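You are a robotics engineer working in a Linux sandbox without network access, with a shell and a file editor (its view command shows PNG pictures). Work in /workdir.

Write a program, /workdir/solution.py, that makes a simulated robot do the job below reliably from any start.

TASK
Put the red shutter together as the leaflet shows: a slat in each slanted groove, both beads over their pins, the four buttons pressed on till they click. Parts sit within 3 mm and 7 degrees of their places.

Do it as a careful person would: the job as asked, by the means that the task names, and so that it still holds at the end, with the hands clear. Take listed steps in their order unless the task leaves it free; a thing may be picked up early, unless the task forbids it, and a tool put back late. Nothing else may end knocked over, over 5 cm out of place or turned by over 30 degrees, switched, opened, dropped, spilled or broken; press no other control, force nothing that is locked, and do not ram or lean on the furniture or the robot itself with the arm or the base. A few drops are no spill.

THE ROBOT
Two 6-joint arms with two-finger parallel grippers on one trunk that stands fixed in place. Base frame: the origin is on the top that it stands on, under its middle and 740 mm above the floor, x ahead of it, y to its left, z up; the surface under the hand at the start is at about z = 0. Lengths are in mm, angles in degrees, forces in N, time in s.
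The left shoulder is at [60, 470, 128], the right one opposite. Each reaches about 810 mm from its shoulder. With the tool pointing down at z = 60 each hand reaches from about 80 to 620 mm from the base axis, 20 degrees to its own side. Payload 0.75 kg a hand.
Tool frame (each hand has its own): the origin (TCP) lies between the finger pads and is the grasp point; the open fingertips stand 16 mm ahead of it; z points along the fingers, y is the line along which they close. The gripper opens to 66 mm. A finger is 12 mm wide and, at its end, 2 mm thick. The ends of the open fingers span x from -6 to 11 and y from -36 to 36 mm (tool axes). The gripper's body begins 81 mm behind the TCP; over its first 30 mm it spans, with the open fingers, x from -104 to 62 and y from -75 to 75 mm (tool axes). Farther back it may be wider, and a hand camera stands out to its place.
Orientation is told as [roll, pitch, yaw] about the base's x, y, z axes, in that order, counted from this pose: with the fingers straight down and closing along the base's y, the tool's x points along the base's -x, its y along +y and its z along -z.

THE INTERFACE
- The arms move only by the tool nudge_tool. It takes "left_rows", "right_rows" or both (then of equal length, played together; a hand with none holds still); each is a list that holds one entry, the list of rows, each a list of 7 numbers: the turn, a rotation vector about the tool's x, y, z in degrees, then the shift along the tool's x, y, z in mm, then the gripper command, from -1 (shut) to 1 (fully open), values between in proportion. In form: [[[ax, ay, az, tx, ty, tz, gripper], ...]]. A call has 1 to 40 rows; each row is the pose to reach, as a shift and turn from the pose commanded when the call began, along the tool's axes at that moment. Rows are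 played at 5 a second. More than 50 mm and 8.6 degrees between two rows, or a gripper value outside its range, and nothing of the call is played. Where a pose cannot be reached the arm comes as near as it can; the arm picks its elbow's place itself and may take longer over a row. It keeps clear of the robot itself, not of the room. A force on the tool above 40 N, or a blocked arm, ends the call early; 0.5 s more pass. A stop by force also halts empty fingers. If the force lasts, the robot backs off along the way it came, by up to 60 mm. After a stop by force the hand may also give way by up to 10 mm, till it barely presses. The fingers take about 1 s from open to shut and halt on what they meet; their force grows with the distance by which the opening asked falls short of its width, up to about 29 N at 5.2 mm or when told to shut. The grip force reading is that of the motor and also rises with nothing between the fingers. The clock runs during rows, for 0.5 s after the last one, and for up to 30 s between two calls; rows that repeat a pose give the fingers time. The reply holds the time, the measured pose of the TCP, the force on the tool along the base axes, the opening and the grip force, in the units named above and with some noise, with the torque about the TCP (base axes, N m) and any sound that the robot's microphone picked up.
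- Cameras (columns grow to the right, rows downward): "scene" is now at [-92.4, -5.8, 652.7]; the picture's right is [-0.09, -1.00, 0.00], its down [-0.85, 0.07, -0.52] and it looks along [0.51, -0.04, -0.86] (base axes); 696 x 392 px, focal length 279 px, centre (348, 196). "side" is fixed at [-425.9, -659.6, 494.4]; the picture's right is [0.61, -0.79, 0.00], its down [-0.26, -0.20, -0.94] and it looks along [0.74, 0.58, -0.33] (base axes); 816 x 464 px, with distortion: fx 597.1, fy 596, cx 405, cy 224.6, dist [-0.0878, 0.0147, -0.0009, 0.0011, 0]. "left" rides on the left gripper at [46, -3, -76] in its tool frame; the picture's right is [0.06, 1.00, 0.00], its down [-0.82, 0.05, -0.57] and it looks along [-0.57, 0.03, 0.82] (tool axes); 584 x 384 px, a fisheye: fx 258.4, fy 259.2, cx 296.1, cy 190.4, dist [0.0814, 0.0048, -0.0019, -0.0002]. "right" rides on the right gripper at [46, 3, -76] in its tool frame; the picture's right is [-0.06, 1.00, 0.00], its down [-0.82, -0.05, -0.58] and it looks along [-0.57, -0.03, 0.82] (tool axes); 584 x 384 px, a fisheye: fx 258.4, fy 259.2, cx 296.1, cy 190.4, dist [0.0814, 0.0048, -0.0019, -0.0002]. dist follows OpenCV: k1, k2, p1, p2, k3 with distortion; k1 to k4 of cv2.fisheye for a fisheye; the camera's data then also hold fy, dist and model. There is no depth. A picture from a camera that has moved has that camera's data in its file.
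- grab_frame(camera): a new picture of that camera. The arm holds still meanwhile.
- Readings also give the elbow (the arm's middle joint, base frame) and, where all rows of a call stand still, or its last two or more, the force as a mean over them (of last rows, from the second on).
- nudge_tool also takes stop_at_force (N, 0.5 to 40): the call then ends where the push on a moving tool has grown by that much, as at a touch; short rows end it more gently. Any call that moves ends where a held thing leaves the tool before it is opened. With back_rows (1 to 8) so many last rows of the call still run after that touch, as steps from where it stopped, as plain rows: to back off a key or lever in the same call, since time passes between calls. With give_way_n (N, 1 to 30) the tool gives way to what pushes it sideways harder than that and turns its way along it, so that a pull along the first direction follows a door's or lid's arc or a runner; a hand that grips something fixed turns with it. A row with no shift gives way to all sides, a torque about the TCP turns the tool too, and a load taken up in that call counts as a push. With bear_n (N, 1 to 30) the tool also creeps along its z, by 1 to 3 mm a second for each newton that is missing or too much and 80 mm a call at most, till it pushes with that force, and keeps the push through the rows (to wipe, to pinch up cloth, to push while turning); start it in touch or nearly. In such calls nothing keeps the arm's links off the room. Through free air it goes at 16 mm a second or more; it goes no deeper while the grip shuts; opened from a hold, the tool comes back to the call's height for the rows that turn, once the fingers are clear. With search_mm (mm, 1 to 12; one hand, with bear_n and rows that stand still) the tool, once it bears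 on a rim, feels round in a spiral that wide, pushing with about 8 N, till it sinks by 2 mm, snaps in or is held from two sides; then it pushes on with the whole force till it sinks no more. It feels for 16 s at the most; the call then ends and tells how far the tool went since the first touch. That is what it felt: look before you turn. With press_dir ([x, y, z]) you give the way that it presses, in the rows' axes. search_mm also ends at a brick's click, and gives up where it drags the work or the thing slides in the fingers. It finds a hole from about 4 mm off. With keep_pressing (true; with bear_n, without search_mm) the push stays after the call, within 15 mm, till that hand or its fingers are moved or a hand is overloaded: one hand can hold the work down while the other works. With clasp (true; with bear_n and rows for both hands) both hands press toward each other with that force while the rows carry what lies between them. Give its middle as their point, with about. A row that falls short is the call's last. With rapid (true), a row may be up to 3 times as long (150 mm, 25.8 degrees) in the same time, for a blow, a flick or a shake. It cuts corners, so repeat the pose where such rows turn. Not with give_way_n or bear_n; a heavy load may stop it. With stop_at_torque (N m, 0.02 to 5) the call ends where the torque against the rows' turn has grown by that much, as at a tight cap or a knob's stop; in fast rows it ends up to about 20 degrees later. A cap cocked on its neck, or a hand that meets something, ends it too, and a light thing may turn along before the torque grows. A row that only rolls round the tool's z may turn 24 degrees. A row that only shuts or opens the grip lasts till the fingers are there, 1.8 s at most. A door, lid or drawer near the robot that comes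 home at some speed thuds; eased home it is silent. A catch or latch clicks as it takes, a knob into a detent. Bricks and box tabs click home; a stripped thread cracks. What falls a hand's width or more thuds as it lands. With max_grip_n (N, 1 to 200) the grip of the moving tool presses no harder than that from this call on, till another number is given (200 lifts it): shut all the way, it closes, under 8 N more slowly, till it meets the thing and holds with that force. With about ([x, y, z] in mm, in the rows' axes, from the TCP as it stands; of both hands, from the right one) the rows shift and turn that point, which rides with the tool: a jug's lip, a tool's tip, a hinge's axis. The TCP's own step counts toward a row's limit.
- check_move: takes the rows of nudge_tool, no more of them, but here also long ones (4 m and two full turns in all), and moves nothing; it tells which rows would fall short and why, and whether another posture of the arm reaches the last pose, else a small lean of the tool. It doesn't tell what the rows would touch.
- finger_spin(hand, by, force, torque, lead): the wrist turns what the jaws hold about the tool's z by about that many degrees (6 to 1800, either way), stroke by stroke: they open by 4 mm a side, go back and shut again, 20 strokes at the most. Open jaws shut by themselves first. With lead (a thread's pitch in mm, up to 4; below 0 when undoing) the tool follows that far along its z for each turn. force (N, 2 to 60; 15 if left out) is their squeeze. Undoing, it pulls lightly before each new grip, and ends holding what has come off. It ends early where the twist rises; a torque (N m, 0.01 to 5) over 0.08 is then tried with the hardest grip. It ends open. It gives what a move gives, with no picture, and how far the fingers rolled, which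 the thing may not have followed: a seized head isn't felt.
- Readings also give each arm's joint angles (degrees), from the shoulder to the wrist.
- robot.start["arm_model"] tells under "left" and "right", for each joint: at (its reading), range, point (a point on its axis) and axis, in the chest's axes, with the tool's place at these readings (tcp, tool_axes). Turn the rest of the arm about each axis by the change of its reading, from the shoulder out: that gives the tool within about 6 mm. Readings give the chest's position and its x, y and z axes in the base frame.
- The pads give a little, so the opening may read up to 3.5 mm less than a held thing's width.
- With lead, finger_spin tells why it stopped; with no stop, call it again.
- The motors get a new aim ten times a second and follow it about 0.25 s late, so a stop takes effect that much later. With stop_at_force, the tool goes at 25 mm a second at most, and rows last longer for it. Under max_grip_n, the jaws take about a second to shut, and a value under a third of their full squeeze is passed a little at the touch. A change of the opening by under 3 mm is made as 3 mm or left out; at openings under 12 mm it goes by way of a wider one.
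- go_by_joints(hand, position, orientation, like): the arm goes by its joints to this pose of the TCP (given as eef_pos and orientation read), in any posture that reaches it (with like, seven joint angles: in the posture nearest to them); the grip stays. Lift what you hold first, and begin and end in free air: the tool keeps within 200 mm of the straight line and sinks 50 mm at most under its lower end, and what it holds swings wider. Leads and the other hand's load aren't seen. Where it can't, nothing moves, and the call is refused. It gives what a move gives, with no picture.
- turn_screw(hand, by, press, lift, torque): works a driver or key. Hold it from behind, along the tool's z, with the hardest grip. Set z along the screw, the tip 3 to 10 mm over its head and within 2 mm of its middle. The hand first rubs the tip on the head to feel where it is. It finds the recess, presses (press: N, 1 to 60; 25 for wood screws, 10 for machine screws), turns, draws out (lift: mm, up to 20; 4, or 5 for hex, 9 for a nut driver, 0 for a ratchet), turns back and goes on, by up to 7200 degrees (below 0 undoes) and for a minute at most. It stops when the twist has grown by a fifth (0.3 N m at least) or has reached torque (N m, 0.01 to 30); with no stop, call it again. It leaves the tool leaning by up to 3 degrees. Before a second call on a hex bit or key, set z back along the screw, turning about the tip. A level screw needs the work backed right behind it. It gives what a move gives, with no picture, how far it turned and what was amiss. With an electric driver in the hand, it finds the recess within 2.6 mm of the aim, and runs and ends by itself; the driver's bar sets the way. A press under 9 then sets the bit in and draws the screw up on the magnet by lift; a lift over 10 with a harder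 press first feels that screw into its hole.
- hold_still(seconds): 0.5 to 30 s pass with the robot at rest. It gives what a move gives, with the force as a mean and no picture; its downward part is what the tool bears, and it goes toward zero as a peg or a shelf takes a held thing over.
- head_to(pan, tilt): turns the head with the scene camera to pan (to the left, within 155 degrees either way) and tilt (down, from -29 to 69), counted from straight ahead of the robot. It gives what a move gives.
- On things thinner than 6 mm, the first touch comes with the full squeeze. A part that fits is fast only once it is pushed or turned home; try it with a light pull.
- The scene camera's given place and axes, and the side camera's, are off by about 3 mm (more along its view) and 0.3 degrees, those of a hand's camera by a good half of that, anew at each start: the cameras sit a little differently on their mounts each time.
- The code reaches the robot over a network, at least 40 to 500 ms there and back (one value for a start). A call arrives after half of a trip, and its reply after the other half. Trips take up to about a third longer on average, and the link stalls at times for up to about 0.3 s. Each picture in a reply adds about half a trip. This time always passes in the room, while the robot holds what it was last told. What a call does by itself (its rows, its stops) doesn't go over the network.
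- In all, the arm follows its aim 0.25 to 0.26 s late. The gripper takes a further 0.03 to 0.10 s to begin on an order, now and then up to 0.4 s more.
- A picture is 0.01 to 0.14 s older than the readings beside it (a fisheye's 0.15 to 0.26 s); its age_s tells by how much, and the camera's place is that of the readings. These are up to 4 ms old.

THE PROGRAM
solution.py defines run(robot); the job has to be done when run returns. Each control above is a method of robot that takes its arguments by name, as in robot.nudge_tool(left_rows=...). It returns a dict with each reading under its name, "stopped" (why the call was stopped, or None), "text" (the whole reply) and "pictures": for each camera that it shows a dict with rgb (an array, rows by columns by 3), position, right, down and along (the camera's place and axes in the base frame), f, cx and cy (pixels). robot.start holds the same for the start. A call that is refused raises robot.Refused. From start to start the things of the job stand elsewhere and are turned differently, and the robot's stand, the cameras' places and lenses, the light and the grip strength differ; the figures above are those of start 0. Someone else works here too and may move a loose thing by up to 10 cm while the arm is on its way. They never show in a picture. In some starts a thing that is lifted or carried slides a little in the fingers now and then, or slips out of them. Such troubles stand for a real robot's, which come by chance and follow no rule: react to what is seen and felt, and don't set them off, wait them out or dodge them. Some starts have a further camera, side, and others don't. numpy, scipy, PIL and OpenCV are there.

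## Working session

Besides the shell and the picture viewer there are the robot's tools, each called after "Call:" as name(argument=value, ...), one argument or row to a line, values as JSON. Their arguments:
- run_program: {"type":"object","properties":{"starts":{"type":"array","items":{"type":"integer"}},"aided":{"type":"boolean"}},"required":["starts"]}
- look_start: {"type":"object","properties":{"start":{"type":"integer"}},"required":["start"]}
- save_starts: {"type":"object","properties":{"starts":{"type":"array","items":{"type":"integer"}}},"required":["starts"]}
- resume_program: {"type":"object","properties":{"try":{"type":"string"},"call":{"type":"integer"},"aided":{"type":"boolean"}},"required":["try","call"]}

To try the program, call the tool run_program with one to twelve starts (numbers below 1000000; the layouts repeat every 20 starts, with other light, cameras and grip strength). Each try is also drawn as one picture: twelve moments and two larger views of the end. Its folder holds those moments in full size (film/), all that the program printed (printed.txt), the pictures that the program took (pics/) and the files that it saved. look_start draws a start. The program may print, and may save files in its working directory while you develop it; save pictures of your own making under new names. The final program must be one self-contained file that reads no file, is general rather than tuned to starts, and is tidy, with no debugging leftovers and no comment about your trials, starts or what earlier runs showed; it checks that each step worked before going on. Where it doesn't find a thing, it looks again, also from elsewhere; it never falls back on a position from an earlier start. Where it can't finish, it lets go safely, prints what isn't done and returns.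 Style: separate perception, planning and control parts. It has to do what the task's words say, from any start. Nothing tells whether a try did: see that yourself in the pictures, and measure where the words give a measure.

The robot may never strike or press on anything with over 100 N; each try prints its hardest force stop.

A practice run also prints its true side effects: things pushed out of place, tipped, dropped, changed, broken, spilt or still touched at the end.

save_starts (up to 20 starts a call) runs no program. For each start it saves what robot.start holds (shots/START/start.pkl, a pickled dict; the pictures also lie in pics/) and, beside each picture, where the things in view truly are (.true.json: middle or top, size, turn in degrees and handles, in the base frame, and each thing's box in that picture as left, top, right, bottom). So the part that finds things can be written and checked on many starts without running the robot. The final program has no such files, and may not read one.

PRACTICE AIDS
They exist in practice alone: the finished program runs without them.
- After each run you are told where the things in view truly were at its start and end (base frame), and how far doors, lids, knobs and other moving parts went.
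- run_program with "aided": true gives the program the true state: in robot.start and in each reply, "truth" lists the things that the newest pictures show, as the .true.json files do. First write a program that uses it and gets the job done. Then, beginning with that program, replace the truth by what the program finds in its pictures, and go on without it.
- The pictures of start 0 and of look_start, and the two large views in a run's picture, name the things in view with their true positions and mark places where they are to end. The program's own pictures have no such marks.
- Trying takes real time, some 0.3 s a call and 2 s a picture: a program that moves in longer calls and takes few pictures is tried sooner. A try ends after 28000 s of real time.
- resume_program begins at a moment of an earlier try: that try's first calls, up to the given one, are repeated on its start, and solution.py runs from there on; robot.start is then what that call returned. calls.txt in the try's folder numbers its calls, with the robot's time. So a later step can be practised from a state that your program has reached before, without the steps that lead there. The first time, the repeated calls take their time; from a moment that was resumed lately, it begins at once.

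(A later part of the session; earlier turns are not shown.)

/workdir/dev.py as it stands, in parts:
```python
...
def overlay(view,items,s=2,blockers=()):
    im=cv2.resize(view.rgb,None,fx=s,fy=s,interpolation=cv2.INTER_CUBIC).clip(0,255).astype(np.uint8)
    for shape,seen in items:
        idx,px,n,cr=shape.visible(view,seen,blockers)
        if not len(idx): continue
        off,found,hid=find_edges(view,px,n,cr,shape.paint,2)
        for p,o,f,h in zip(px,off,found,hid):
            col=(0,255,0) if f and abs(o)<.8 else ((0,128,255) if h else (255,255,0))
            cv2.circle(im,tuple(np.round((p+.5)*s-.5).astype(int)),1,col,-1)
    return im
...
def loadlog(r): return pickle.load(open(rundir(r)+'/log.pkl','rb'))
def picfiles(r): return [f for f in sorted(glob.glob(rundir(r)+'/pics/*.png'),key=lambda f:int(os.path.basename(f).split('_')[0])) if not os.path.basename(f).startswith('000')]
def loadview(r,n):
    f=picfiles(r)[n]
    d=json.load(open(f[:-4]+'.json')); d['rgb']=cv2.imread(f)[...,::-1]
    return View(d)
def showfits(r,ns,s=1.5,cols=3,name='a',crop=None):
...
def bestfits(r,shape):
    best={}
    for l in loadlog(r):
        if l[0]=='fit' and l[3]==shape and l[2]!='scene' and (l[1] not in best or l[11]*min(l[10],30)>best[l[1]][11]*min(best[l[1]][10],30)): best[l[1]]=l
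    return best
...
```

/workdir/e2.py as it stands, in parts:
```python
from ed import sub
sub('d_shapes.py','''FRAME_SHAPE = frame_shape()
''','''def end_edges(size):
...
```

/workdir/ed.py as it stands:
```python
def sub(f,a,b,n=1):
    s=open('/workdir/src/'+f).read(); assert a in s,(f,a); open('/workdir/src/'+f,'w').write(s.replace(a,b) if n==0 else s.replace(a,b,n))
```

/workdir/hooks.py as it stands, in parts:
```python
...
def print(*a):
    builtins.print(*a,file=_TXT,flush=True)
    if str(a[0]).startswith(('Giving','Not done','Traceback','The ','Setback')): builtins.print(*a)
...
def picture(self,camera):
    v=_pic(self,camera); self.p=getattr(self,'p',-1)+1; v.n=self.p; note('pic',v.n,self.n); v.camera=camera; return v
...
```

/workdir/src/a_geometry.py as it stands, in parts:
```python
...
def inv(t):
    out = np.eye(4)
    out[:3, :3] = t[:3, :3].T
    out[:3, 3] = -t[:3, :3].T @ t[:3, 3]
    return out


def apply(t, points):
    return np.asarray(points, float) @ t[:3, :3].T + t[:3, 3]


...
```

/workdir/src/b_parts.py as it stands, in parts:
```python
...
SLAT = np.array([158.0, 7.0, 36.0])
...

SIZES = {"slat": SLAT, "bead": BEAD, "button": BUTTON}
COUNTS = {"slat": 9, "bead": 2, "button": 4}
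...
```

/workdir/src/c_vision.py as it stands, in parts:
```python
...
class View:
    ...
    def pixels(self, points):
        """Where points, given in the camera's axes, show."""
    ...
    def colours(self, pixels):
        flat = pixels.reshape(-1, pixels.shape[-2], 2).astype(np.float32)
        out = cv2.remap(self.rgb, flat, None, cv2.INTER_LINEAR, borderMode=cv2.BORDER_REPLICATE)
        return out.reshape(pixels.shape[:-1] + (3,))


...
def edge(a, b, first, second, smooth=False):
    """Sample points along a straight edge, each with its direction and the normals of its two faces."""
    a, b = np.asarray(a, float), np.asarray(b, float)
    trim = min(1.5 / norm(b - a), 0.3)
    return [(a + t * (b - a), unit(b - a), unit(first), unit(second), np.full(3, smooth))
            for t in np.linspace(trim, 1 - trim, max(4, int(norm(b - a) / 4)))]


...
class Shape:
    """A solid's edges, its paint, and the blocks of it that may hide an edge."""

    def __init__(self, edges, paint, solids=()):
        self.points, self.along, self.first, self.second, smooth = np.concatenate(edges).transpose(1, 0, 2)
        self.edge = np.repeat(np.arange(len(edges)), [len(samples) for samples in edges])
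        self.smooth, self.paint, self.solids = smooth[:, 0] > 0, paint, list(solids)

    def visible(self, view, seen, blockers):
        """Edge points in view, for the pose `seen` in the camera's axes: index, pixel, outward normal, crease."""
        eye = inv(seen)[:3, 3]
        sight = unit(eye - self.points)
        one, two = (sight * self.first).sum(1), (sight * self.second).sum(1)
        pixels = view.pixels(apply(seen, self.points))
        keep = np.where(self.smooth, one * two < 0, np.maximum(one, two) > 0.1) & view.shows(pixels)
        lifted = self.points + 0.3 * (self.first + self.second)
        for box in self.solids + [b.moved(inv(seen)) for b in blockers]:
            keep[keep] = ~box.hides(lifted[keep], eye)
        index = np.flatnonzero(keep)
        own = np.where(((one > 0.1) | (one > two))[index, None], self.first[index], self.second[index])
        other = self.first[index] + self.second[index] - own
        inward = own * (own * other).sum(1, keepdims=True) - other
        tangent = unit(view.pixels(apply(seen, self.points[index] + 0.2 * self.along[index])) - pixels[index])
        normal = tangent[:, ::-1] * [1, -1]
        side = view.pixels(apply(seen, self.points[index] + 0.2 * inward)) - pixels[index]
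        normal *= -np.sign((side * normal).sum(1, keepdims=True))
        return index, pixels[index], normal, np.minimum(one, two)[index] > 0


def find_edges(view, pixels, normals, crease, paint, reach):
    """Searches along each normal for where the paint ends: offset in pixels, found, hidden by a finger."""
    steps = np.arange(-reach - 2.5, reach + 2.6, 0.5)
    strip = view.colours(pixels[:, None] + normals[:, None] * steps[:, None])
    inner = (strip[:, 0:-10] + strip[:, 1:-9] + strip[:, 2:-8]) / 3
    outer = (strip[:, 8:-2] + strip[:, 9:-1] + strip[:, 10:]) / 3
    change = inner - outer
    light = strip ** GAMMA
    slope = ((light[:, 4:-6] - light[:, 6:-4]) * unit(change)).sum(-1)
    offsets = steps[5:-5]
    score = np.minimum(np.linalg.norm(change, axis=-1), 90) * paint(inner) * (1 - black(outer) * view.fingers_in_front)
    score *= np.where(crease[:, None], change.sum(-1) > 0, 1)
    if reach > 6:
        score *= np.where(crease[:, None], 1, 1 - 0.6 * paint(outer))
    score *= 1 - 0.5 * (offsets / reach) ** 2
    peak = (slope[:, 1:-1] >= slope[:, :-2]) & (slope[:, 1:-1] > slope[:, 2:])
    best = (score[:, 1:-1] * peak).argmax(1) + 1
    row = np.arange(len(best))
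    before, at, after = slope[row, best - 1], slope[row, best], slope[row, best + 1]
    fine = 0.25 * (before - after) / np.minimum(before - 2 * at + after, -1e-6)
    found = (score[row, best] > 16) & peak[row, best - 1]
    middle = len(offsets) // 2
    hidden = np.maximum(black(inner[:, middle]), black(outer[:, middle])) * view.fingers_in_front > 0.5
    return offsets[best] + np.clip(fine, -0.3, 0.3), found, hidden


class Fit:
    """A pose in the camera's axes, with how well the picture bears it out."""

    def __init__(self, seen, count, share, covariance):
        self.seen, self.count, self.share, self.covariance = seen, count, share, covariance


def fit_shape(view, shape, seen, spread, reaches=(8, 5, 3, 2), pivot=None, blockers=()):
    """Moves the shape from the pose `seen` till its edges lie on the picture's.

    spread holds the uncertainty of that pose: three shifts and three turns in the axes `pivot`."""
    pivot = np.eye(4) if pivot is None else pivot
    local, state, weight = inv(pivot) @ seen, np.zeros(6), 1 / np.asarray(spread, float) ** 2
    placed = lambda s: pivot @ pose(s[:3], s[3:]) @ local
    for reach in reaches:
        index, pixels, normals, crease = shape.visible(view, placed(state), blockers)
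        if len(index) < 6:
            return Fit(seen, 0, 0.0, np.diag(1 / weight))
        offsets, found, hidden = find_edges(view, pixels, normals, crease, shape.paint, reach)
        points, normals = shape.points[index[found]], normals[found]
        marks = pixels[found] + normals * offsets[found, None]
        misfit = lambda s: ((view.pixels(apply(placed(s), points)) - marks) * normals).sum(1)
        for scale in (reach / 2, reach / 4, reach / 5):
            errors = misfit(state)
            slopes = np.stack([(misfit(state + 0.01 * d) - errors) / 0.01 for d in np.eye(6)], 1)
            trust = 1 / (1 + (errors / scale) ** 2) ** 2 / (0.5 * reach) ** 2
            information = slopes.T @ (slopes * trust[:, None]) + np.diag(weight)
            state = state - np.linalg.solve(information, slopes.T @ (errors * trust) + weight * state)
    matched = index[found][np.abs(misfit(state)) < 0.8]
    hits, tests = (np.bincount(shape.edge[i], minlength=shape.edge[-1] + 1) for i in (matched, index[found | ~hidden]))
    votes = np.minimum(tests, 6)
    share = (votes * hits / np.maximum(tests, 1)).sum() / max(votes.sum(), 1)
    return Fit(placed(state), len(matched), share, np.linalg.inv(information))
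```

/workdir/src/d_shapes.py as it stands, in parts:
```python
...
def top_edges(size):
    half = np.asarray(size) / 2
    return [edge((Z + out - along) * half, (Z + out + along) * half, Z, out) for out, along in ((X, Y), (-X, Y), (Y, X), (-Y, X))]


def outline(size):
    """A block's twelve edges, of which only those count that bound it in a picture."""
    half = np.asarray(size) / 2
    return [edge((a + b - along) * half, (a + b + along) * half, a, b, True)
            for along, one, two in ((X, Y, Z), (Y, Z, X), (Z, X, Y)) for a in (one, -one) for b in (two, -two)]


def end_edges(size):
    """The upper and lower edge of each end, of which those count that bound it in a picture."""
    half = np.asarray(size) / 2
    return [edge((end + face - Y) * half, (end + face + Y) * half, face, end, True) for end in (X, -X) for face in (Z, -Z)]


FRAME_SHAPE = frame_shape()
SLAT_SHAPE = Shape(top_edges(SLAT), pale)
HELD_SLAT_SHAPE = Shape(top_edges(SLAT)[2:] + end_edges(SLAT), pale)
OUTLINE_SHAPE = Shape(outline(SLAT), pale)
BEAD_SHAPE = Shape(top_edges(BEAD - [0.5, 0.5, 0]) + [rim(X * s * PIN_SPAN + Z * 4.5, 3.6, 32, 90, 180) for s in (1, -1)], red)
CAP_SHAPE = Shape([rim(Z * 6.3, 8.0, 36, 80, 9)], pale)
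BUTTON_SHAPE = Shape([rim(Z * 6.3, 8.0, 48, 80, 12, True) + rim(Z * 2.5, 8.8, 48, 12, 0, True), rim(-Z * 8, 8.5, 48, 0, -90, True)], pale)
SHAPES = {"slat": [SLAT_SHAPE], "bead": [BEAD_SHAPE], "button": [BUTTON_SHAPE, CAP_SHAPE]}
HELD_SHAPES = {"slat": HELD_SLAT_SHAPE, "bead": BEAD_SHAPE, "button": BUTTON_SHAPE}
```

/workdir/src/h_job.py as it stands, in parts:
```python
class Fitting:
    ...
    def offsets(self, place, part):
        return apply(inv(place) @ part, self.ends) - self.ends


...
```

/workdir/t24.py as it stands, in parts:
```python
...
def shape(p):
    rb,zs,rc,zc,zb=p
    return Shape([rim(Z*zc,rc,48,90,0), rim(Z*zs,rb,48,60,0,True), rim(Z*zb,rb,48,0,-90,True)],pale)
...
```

```bash
cd /workdir && cut -c1-150 runs/024_start25/log.txt | sed 's/   */ /g' | grep -v "above\|last" | head -60; ls runs/024_start25/film | head -20
```

```text
c31 p12 look slat [ 289. -447. 24.] lacking 5
c34 p13 look slat [245. 227. 24.] lacking 0
c37 p14 look bead [136. -99. 16.] lacking 0
c39 p15 look button [-36. -96. 8.] lacking 3
c42 p16 look button [120. 276. 8.] lacking 2
c45 p17 look button [ 120. -370. 8.] lacking 1
c48 p18 look button [ 96. 160. 8.] lacking 1
c51 p19 look button [ 254. -320. 8.] lacking 0
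c51 p19 TAKE slat [ 253. -386. 24.] -> [ 0. -108. 32.] right 0 t=156
Setback: a slat is not where it was.
c55 p21 look slat [ 253. -386. 0.] lacking 0
c55 p21 TAKE slat [ 273. -380. 24.] -> [ 0. -108. 32.] right 0 t=165
 [61] nudge_tool stopped in row 7 (right hand): the held thing left the tool; the commanded pose is now the measured one 
Setback: a slat is not in the fingers.
c64 p23 look slat [ 282. -309. 0.] lacking 1
c68 p25 look slat [ 205. -330. 24.] lacking 1
c70 p26 look slat [ 139. -341. 24.] lacking 1
c72 p27 look slat [ 395. -399. 24.] lacking 1
c74 p28 look slat [ 182. -495. 24.] lacking 1
c78 p29 look slat [-130. 534. 24.] lacking 1
c78 p29 TAKE slat [ 291. -445. 25.] -> [ 0. -108. 32.] right 0 t=243
 p31 held d [ 0.9 0. 0.1 -0. 0.1 0. ] 62/0.92 
 p32 stage [ 0.5 -0.1 31.4 -0.1 -0.4 -0.1] F [1.2, -0.5, 3.9] d [ 0. 0.1 -0.1 -0. -0.2 -0.2] 49/0.85 
 p33 stage [ 0.8 0.7 22. 0.1 -0.3 0.1] F [0.0, -2.2, 2.9] d [-0.1 -0.1 0. -0. 0. 0.2] 45/0.83 
 p34 seated [ 0. 0. -0.9 -0. 0.3 -0. ] 428/0.95 50/0.85
c97 p34 TAKE slat [ 282. -413. 24.] -> [ 0. -76. 32.] right 0 t=286
 p36 held d [ 0.1 -0. -0.2 -0. -0.4 0. ] 51/0.84 
 p37 stage [ 0.2 -0.4 30.9 -0.1 -0.1 0. ] F [1.7, 0.0, 4.4] d [ 0. 0.1 -0.1 -0. -0.2 -0.1] 52/0.84 
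 p38 stage [-0.1 -0.3 21.3 -0.2 -0. 0. ] F [-3.5, -1.4, 2.1] d [-0. -0. 0. -0. -0. 0.1] 51/0.87 
 p39 seated [ 0.1 -0.1 -0.8 0. 0.3 0. ] 414/0.95 64/0.94
c116 p39 TAKE slat [ 300. -479. 24.] -> [ 0. -43. 32.] right 0 t=321
 p41 held d [ 0.2 -0.1 -0.2 -0. -0.4 0.1] 66/0.93 
 p42 stage [-0.5 -0.4 31.8 0. -0.1 -0. ] F [-1.9, -2.6, 2.2] d [ 0. 0.1 -0. 0. -0.1 -0.1] 53/0.88 
 p43 stage [ 0.5 0.8 22.3 0. -0. -0. ] F [-4.1, -5.9, 0.6] d [-0. -0. 0. 0. -0. 0.] 45/0.85 
 p44 seated [ 0.1 -0.2 -0.7 0. 0.1 0. ] 408/0.97 59/0.91
c136 p44 TAKE slat [271. 325. 24.] -> [ 0. -10. 32.] left 0 t=356
c142 p45 PASS
 p46 held d [0. 0. 0. 0. 0. 0.] 5/0.21 7/0.24 NOFIT
 p47 offered [ 1.4 -0.7 -3.9 0.4 -0.8 0.6] 61/0.81
 p48 held d [-0.7 -0.2 -0.5 -0. -0.9 0.2] 46/0.75 
 p49 stage [-2.9 0.4 32.3 0.2 -1. -0.2] F [-0.7, -3.1, 2.3] d [ 3.2 0.1 -0.6 -0.2 -0.9 0.1] 42/0.74 
 p50 stage [-0.2 -0.3 21.8 0.1 0.2 0.2] F [-4.2, -4.2, 0.5] d [ 0. 0.1 0.1 0. 0.2 -0.1] 41/0.73 
 p51 seated None 385/0.90 59/0.68
 p52 seated None 432/0.89 43/0.50
 p53 seated None 362/0.89 51/0.59
Setback: a slat is not in its seat.
c170 p54 look slat [292. -88. 0.] lacking 2
c174 p56 look slat [ 205. -332. 24.] lacking 2
c176 p57 look slat [ 140. -342. 24.] lacking 2
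c180 p58 look slat [-128. 533. 24.] lacking 2
c180 p58 TAKE slat [262. 292. 24.] -> [ 0. -10. 32.] left 0 t=474
c186 p59 PASS
 p60 held d [0. 0. 0. 0. 0. 0.] 11/0.31 10/0.31 NOFIT
 p61 offered [-0.5 -0.2 -0.1 0. 0. -0.2] 59/0.79
 p62 held d [-4.3 0.1 -0.3 -0.2 -0.2 -0.1] 58/0.73 
 p63 stage [-0.4 10.6 37.8 1.9 -0.1 -1. ] F [-1.7, 0.2, 14.7] d [ 0.3 -0.2 0.2 0. 0.4 0.1] 55/0.81 
 MISS
Setback: a slat missed its seat.
 p64 held d [-0.4 0.1 0.2 0. 0.3 0. ] 62/0.81 
 p65 stage [-2.2 10.1 35.8 1.5 -0.4 -0.5] F [-1.2, 2.8, 12.2] d [ 0.1 -0.2 -0.1 -0. -0.1 0.1] 59/0.89 
00_0s.png
01_27s.png
02_66s.png
03_114s.png
04_154s.png
05_192s.png
06_290s.png
07_363s.png
08_441s.png
09_566s.png
10_764s.png
11_868s.png
```

```bash
cd /workdir && python3 -c "
from dev import *
showfits('024_start25',[47,48,50,51,52,62],1.1,3)"
```

```text
(no output)
```

View /workdir/v/a.png

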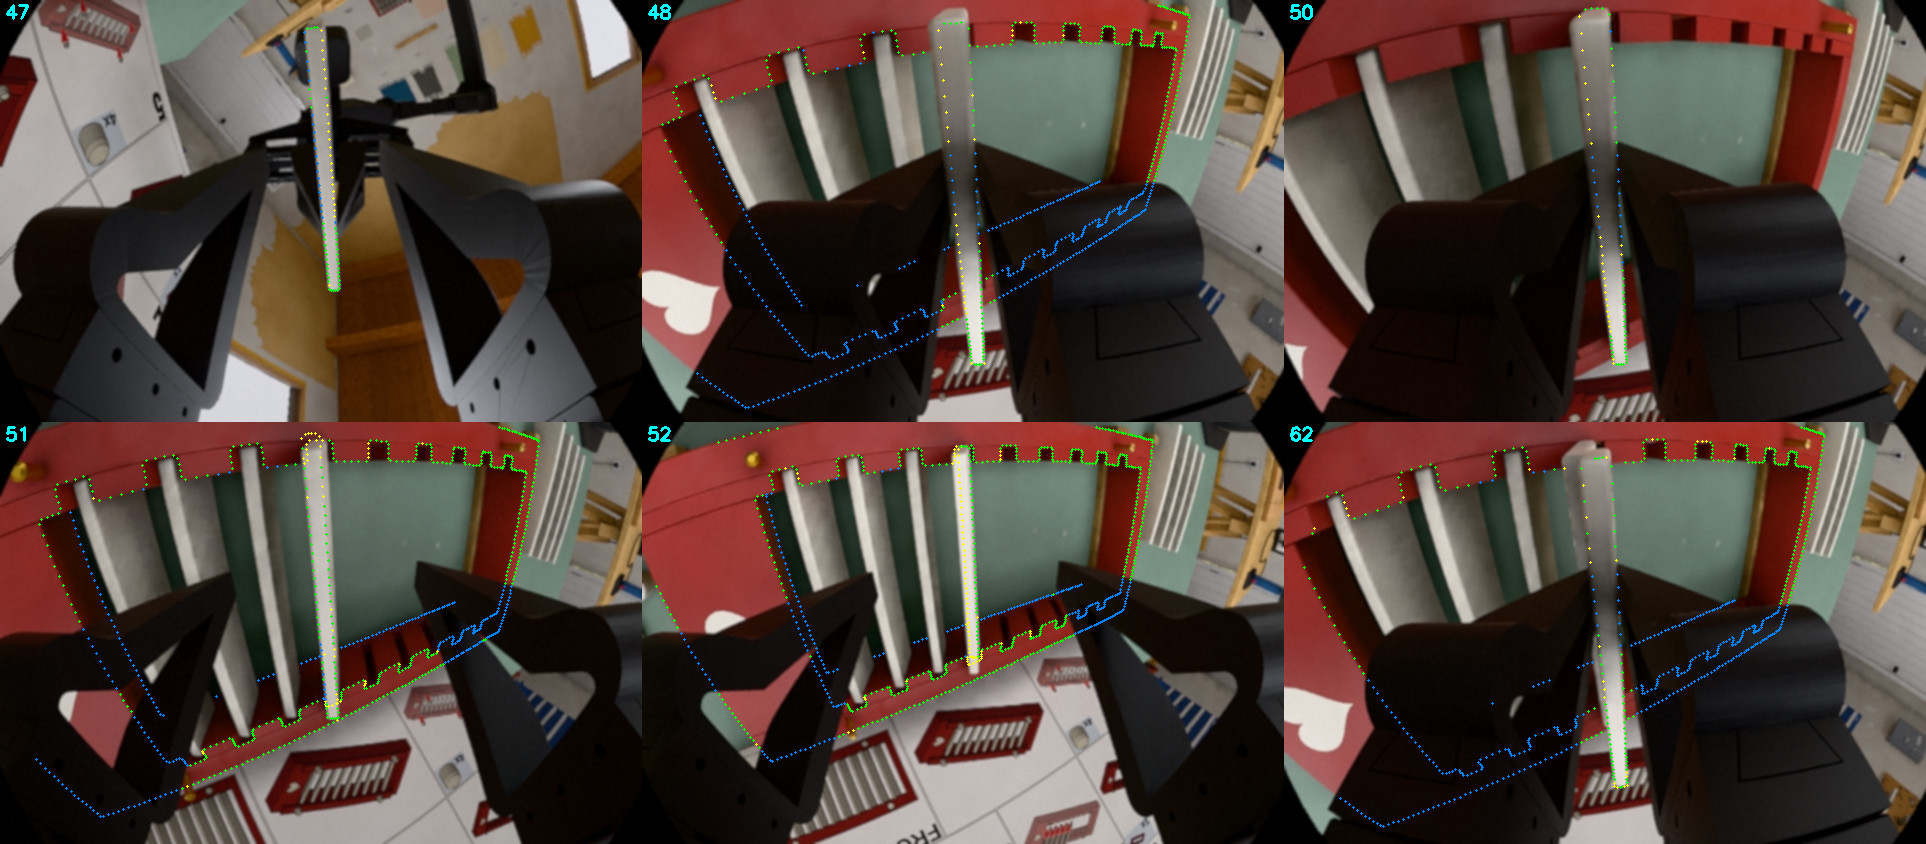

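```bash
cd /workdir && python3 -c "
from dev import *
showfits('024_start25',[22,23,24,25,27,30],1.1,3)"; grep -n "left the tool" -A6 runs/024_start{21,28,33}/log.txt | cut -c1-120
```

```text
runs/024_start21/log.txt:47:  [153] nudge_tool stopped in row 9 (left hand): the held thing left the tool; the commanded
runs/024_start21/log.txt-48-Setback: a slat is not in the fingers.
runs/024_start21/log.txt-49-c156 p47 look slat [360. 279.   0.] lacking 0
runs/024_start21/log.txt-50-c156 p47 TAKE slat [355. 276.  24.] -> [ 0. 56. 32.] left 0 t=366
runs/024_start21/log.txt-51-c161 p48  PASS
runs/024_start21/log.txt-52-   p49 held d [-2.2  0.  -0.1 -0.1 -0.1  0.1] 65/0.93 
runs/024_start21/log.txt-53-   p50 offered [-1.7 -1.1 -1.4 -0.3 -0.3 -0.3] 85/0.99
--
runs/024_start28/log.txt:29:  [101] nudge_tool stopped in row 8 (right hand): the held thing left the tool; the commande
runs/024_start28/log.txt-30-Setback: a slat is not in the fingers.
runs/024_start28/log.txt-31-c104 p34 look slat [ 458. -363.    0.] lacking 0
runs/024_start28/log.txt-32-c104 p34 TAKE slat [ 456. -364.   24.] -> [  0. -10.  32.] right 0 t=251
runs/024_start28/log.txt-33-   p36 held d [ 0.8 -0.1 -0.1 -0.  -0.1  0.2] 60/0.87 
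runs/024_start28/log.txt-34-   above [-0.5 -0.2 47.3 -0.1 -0.2 -0. ] right
runs/024_start28/log.txt-35-   p37 stage [-0.6 -0.2 31.4 -0.  -0.3  0.1] F [-5.1, -6.6, 0.8] d [ 0.   0.1 -0.  -0.  -0.1
--
runs/024_start33/log.txt:23:  [83] nudge_tool stopped in row 8 (right hand): the held thing left the tool; the commanded
runs/024_start33/log.txt-24-Setback: a slat is not in the fingers.
runs/024_start33/log.txt-25-c86 p30 look slat [ 461. -358.    0.] lacking 0
runs/024_start33/log.txt-26-c86 p30 TAKE slat [ 461. -358.   24.] -> [  0. -43.  32.] right 0 t=209
runs/024_start33/log.txt-27-   p32 held d [ 0.5 -0.  -0.  -0.  -0.1  0.1] 67/0.92 
runs/024_start33/log.txt-28-   above [ 0.2 -0.8 47.2 -0.   0.  -0.1] right
runs/024_start33/log.txt-29-   p33 stage [ 0.7 -0.2 31.5 -0.1 -0.2  0. ] F [-5.4, -4.1, 0.8] d [ 0.1  0.  -0.1 -0.  -0.1
```

View /workdir/v/a.png

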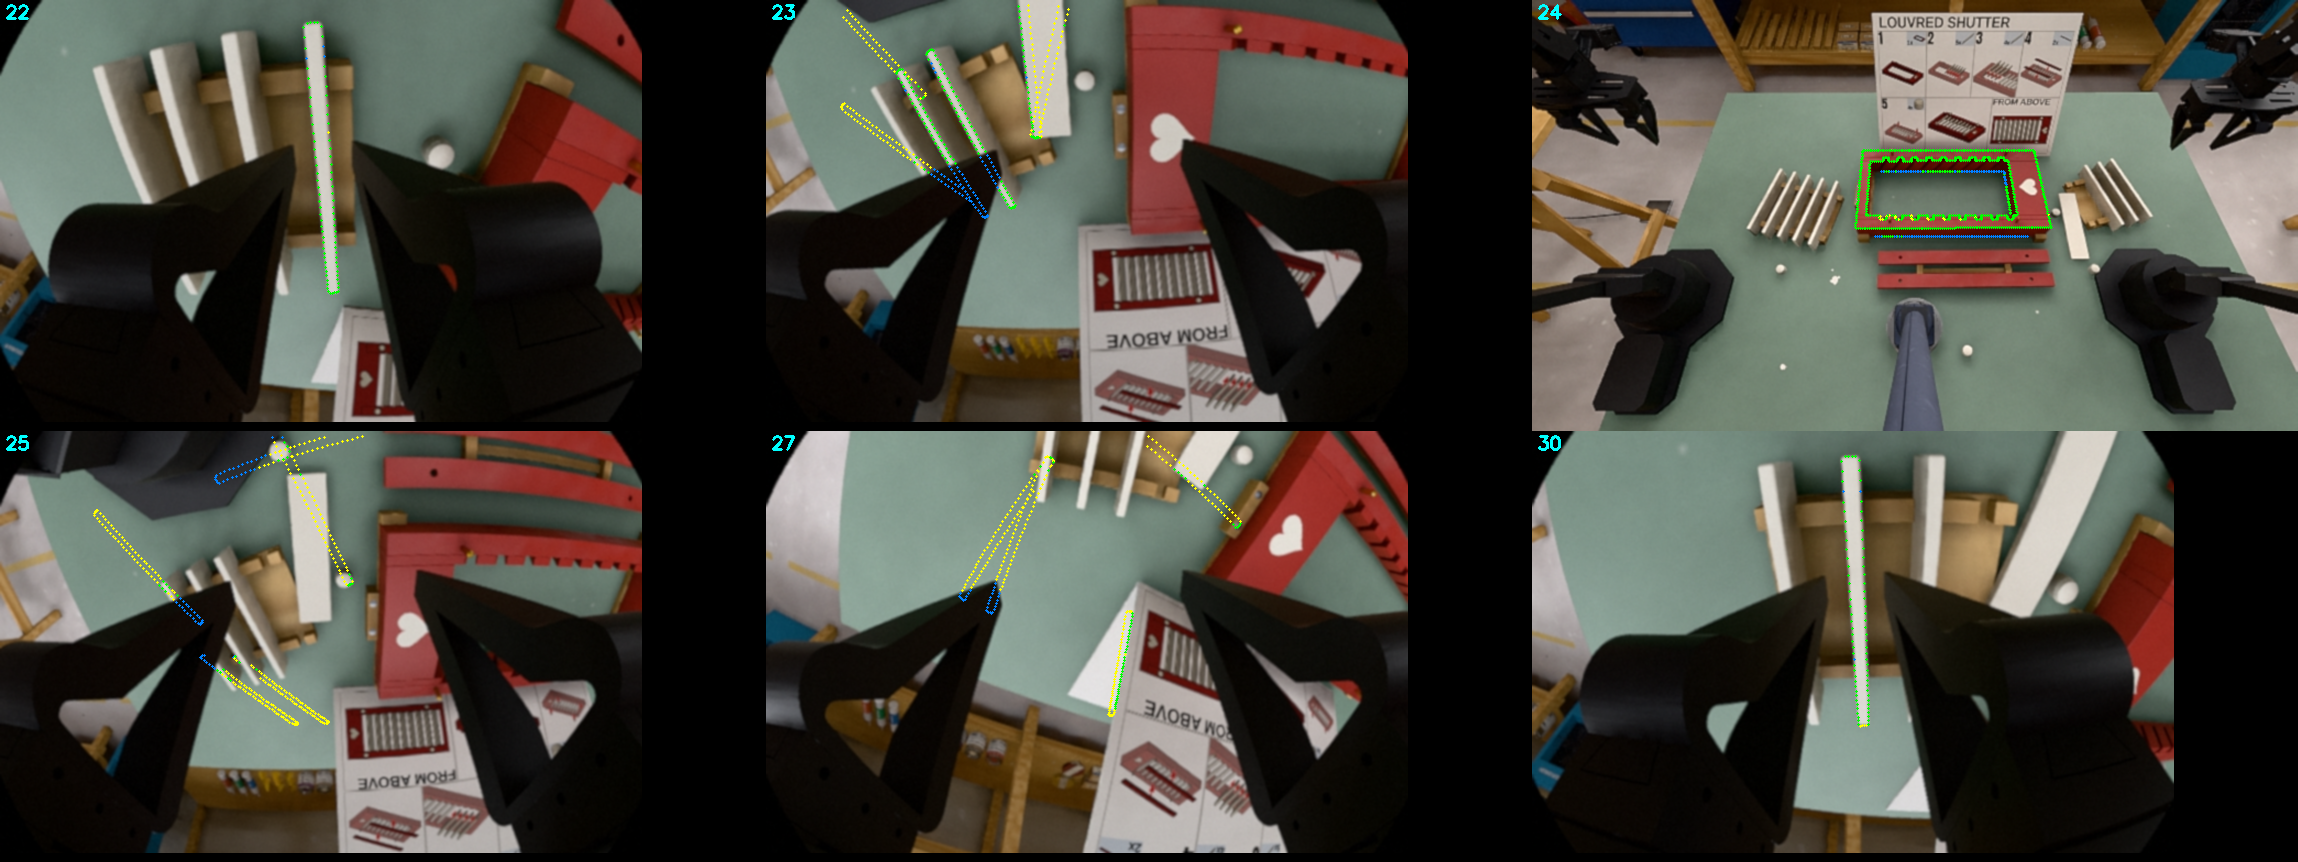

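```bash
cd /workdir && cat > t40.py <<'E'
from dev import *
for d in sorted(glob.glob('runs/024_*')+glob.glob('runs/021_*')):
    r=os.path.basename(d); L=loadlog(r); rows=[]
    B={**bestfits(r,'HELD_SLAT_SHAPE')} if r.startswith('024') else {}
    fs=picfiles(r)
    for n in range(10,len(fs),3):
        if 'scene' in fs[n]: continue
        im=cv2.imread(fs[n])[...,::-1].astype(float); top=im.max(-1)
        rows.append([np.percentile(top,99),np.percentile(top[:200,100:480],50),np.median(top[300:370,130:180])])
    rows=np.array(rows); ne=[]
    for n,l in B.items():
        v=loadview(r,n); p=v.pixels(apply(l[9],np.array([[[-74,0,18],[-60,0,18]]])))
        ne.append(v.colours(p)[0].max(-1))
    print(r,'p99',np.percentile(rows[:,0],[0,50,100]).round(),'med',np.percentile(rows[:,1],[0,50,100]).round(),'finger',np.percentile(rows[:,2],[0,50,100]).round(),'near',np.percentile(ne,[0,25,50],axis=0).round().T.tolist() if ne else '')
E
python3 t40.py
```

```text
021_start10 p99 [214. 244. 255.] med [ 93. 124. 153.] finger [ 15.  22. 197.] near 
021_start11 p99 [170. 206. 233.] med [ 78. 107. 141.] finger [  7.  14. 115.] near 
021_start12 p99 [168. 206. 254.] med [ 84. 106. 145.] finger [  8.  17. 146.] near 
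021_start13 p99 [184. 223. 255.] med [ 84. 120. 159.] finger [ 4. 11. 49.] near 
021_start14 p99 [191. 235. 255.] med [ 80. 114. 158.] finger [ 11.  22. 182.] near 
021_start15 p99 [212. 247. 255.] med [ 95. 131. 179.] finger [ 11.  23. 162.] near 
021_start16 p99 [197. 233. 254.] med [100. 120. 164.] finger [ 11.  16. 115.] near 
021_start17 p99 [191. 218. 249.] med [ 73. 111. 160.] finger [ 11.  15. 109.] near 
021_start18 p99 [201. 225. 239.] med [ 85. 116. 156.] finger [12. 17. 25.] near 
021_start19 p99 [196. 236. 255.] med [ 95. 125. 159.] finger [ 11.  18. 182.] near 
021_start5 p99 [204. 233. 254.] med [ 99. 119. 142.] finger [ 10.  17. 168.] near 
021_start6 p99 [196. 239. 255.] med [ 92. 128. 159.] finger [  9.  21. 146.] near 
024_start21 p99 [183. 230. 255.] med [ 90. 117. 158.] finger [ 10.  19. 114.] near [[146.0, 161.0, 167.0], [120.0, 132.0, 142.0]]
024_start22 p99 [188. 228. 255.] med [ 87. 120. 157.] finger [ 11.  17. 122.] near [[114.0, 155.0, 160.0], [78.0, 130.0, 135.0]]
024_start23 p99 [193. 224. 255.] med [ 81. 117. 150.] finger [  9.  20. 127.] near [[141.0, 151.0, 157.0], [119.0, 128.0, 134.0]]
024_start24 p99 [204. 234. 255.] med [ 95. 122. 152.] finger [ 13.  18. 134.] near [[127.0, 166.0, 173.0], [107.0, 133.0, 140.0]]
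024_start25 p99 [122. 212. 235.] med [ 70. 106. 143.] finger [10. 15. 85.] near [[64.0, 144.0, 151.0], [56.0, 116.0, 122.0]]
024_start27 p99 [208. 225. 255.] med [ 84. 122. 142.] finger [ 11.  16. 149.] near [[139.0, 156.0, 162.0], [117.0, 131.0, 138.0]]
024_start28 p99 [193. 219. 251.] med [ 88. 111. 151.] finger [ 13.  17. 137.] near [[127.0, 151.0, 156.0], [106.0, 124.0, 129.0]]
024_start29 p99 [201. 255. 255.] med [126. 187. 254.] finger [ 11.  33. 202.] near [[159.0, 245.0, 254.0], [144.0, 205.0, 218.0]]
024_start33 p99 [197. 234. 255.] med [ 73. 132. 186.] finger [  7.  18. 148.] near [[116.0, 167.0, 174.0], [98.0, 135.0, 145.0]]
024_start36 p99 [186. 228. 255.] med [ 86. 124. 146.] finger [  9.  14. 162.] near [[142.0, 163.0, 171.0], [119.0, 132.0, 137.0]]
024_start37 p99 [192. 235. 255.] med [ 40. 126. 155.] finger [  8.  20. 134.] near [[135.0, 174.0, 185.0], [121.0, 144.0, 152.0]]
024_start38 p99 [194. 225. 255.] med [ 97. 115. 147.] finger [ 6. 14. 88.] near [[131.0, 149.0, 156.0], [112.0, 124.0, 129.0]]
```

```bash
cd /workdir && cat > e4.py <<'E'
from ed import sub
f='c_vision.py'
sub(f,'''    """A solid's edges, its paint, and the blocks of it that may hide an edge."""

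    def __init__(self, edges, paint, solids=()):''','''    """A solid's edges, its paint, and the blocks of it that may hide an edge.

    vital: groups of edges; if one of each group shows, the others may fade into a background of the same paint."""

    def __init__(self, edges, paint, solids=(), vital=()):''')
sub(f,'''self.smooth, self.paint, self.solids = smooth[:, 0] > 0, paint, list(solids)''','''self.smooth, self.paint, self.solids, self.vital = smooth[:, 0] > 0, paint, list(solids), vital''')
sub(f,'''offset in pixels, found, hidden by a finger."""''','''offset in pixels, found, hidden by a finger, faded."""''')
sub(f,'''    return offsets[best] + np.clip(fine, -0.3, 0.3), found, hidden
''','''    faded = paint(inner[:, middle]) * paint(outer[:, middle]) > 0.5
    return offsets[best] + np.clip(fine, -0.3, 0.3), found, hidden, faded
''')
sub(f,'''    """A pose in the camera's axes, with how well the picture bears it out."""

    def __init__(self, seen, count, share, covariance):
        self.seen, self.count, self.share, self.covariance = seen, count, share, covariance
''','''    """A pose in the camera's axes, with how well the picture bears it out.

    count: the edge points that match; share: their share; fair: their share of those that have not faded."""

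    def __init__(self, seen, covariance, count=0, share=0.0, fair=0.0):
        self.seen, self.covariance, self.count, self.share, self.fair = seen, covariance, count, share, fair


def borne_out(shape, matched, tested):
    """The share of the tested points that match: edge by edge, and in all, where no edge counts for much more than another."""
    hits, tests = (np.bincount(shape.edge[points], minlength=shape.edge[-1] + 1) for points in (matched, tested))
    shares, votes = hits / np.maximum(tests, 1), np.minimum(tests, 6)
    return shares, votes @ shares / max(votes.sum(), 1)
''')
sub(f,'''return Fit(seen, 0, 0.0, np.diag(1 / weight))''','''return Fit(seen, np.diag(1 / weight))''')
sub(f,'''offsets, found, hidden = find_edges''','''offsets, found, hidden, faded = find_edges''')
sub(f,'''    hits, tests = (np.bincount(shape.edge[i], minlength=shape.edge[-1] + 1) for i in (matched, index[found | ~hidden]))
    votes = np.minimum(tests, 6)
    share = (votes * hits / np.maximum(tests, 1)).sum() / max(votes.sum(), 1)
    return Fit(placed(state), len(matched), share, np.linalg.inv(information))
''','''    shares, share = borne_out(shape, matched, index[found | ~hidden])
    fair = borne_out(shape, matched, index[found | ~hidden & ~faded])[1] if shape.vital else share
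    fair *= all(shares[group].max() > 0.4 for group in shape.vital)
    return Fit(placed(state), np.linalg.inv(information), len(matched), share, fair)
''')
f='d_shapes.py'
sub(f,'''SLAT_SHAPE = Shape(top_edges(SLAT), pale)
HELD_SLAT_SHAPE = Shape(top_edges(SLAT)[2:] + end_edges(SLAT), pale)
OUTLINE_SHAPE = Shape(outline(SLAT), pale)
''','''SLAT_SHAPE = Shape(top_edges(SLAT), pale, vital=([0, 1], [2], [3]))
FLAT_SHAPE = Shape(top_edges(SIZES["flat slat"]), pale, vital=([0], [1], [2], [3]))
HELD_SLAT_SHAPE = Shape(top_edges(SLAT)[2:] + end_edges(SLAT), pale, vital=([0], [1], [2, 3, 4, 5]))
''')
sub(f,'''def outline(size):
    """A block's twelve edges, of which only those count that bound it in a picture."""
    half = np.asarray(size) / 2
    return [edge((a + b - along) * half, (a + b + along) * half, a, b, True)
            for along, one, two in ((X, Y, Z), (Y, Z, X), (Z, X, Y)) for a in (one, -one) for b in (two, -two)]


''','')
sub(f,'''SHAPES = {"slat": [SLAT_SHAPE], ''','''SHAPES = {"slat": [SLAT_SHAPE], "flat slat": [FLAT_SHAPE], ''')
sub('b_parts.py','''SIZES = {"slat": SLAT, ''','''SIZES = {"slat": SLAT, "flat slat": SLAT[[0, 2, 1]], ''')
E
cat ed.py; python3 e4.py && sed -i 's/off,found,hid=find_edges/off,found,hid,fad=find_edges/; s/((0,128,255) if h else (255,255,0))/((0,128,255) if h else (255,255,0))/' dev.py && grep -n "find_edges" dev.py | cut -c1-90
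```

```text
def sub(f,a,b,n=1):
    s=open('/workdir/src/'+f).read(); assert a in s,(f,a); open('/workdir/src/'+f,'w').write(s.replace(a,b) if n==0 else s.replace(a,b,n))
10:        off,found,hid,fad=find_edges(view,px,n,cr,shape.paint,2)
39:                off,found,hid,fad=find_edges(v,px,nr,cr,shape.paint,2)
57:        off,found,hid,fad=find_edges(v,px,nr,cr,shape.paint,2)
```

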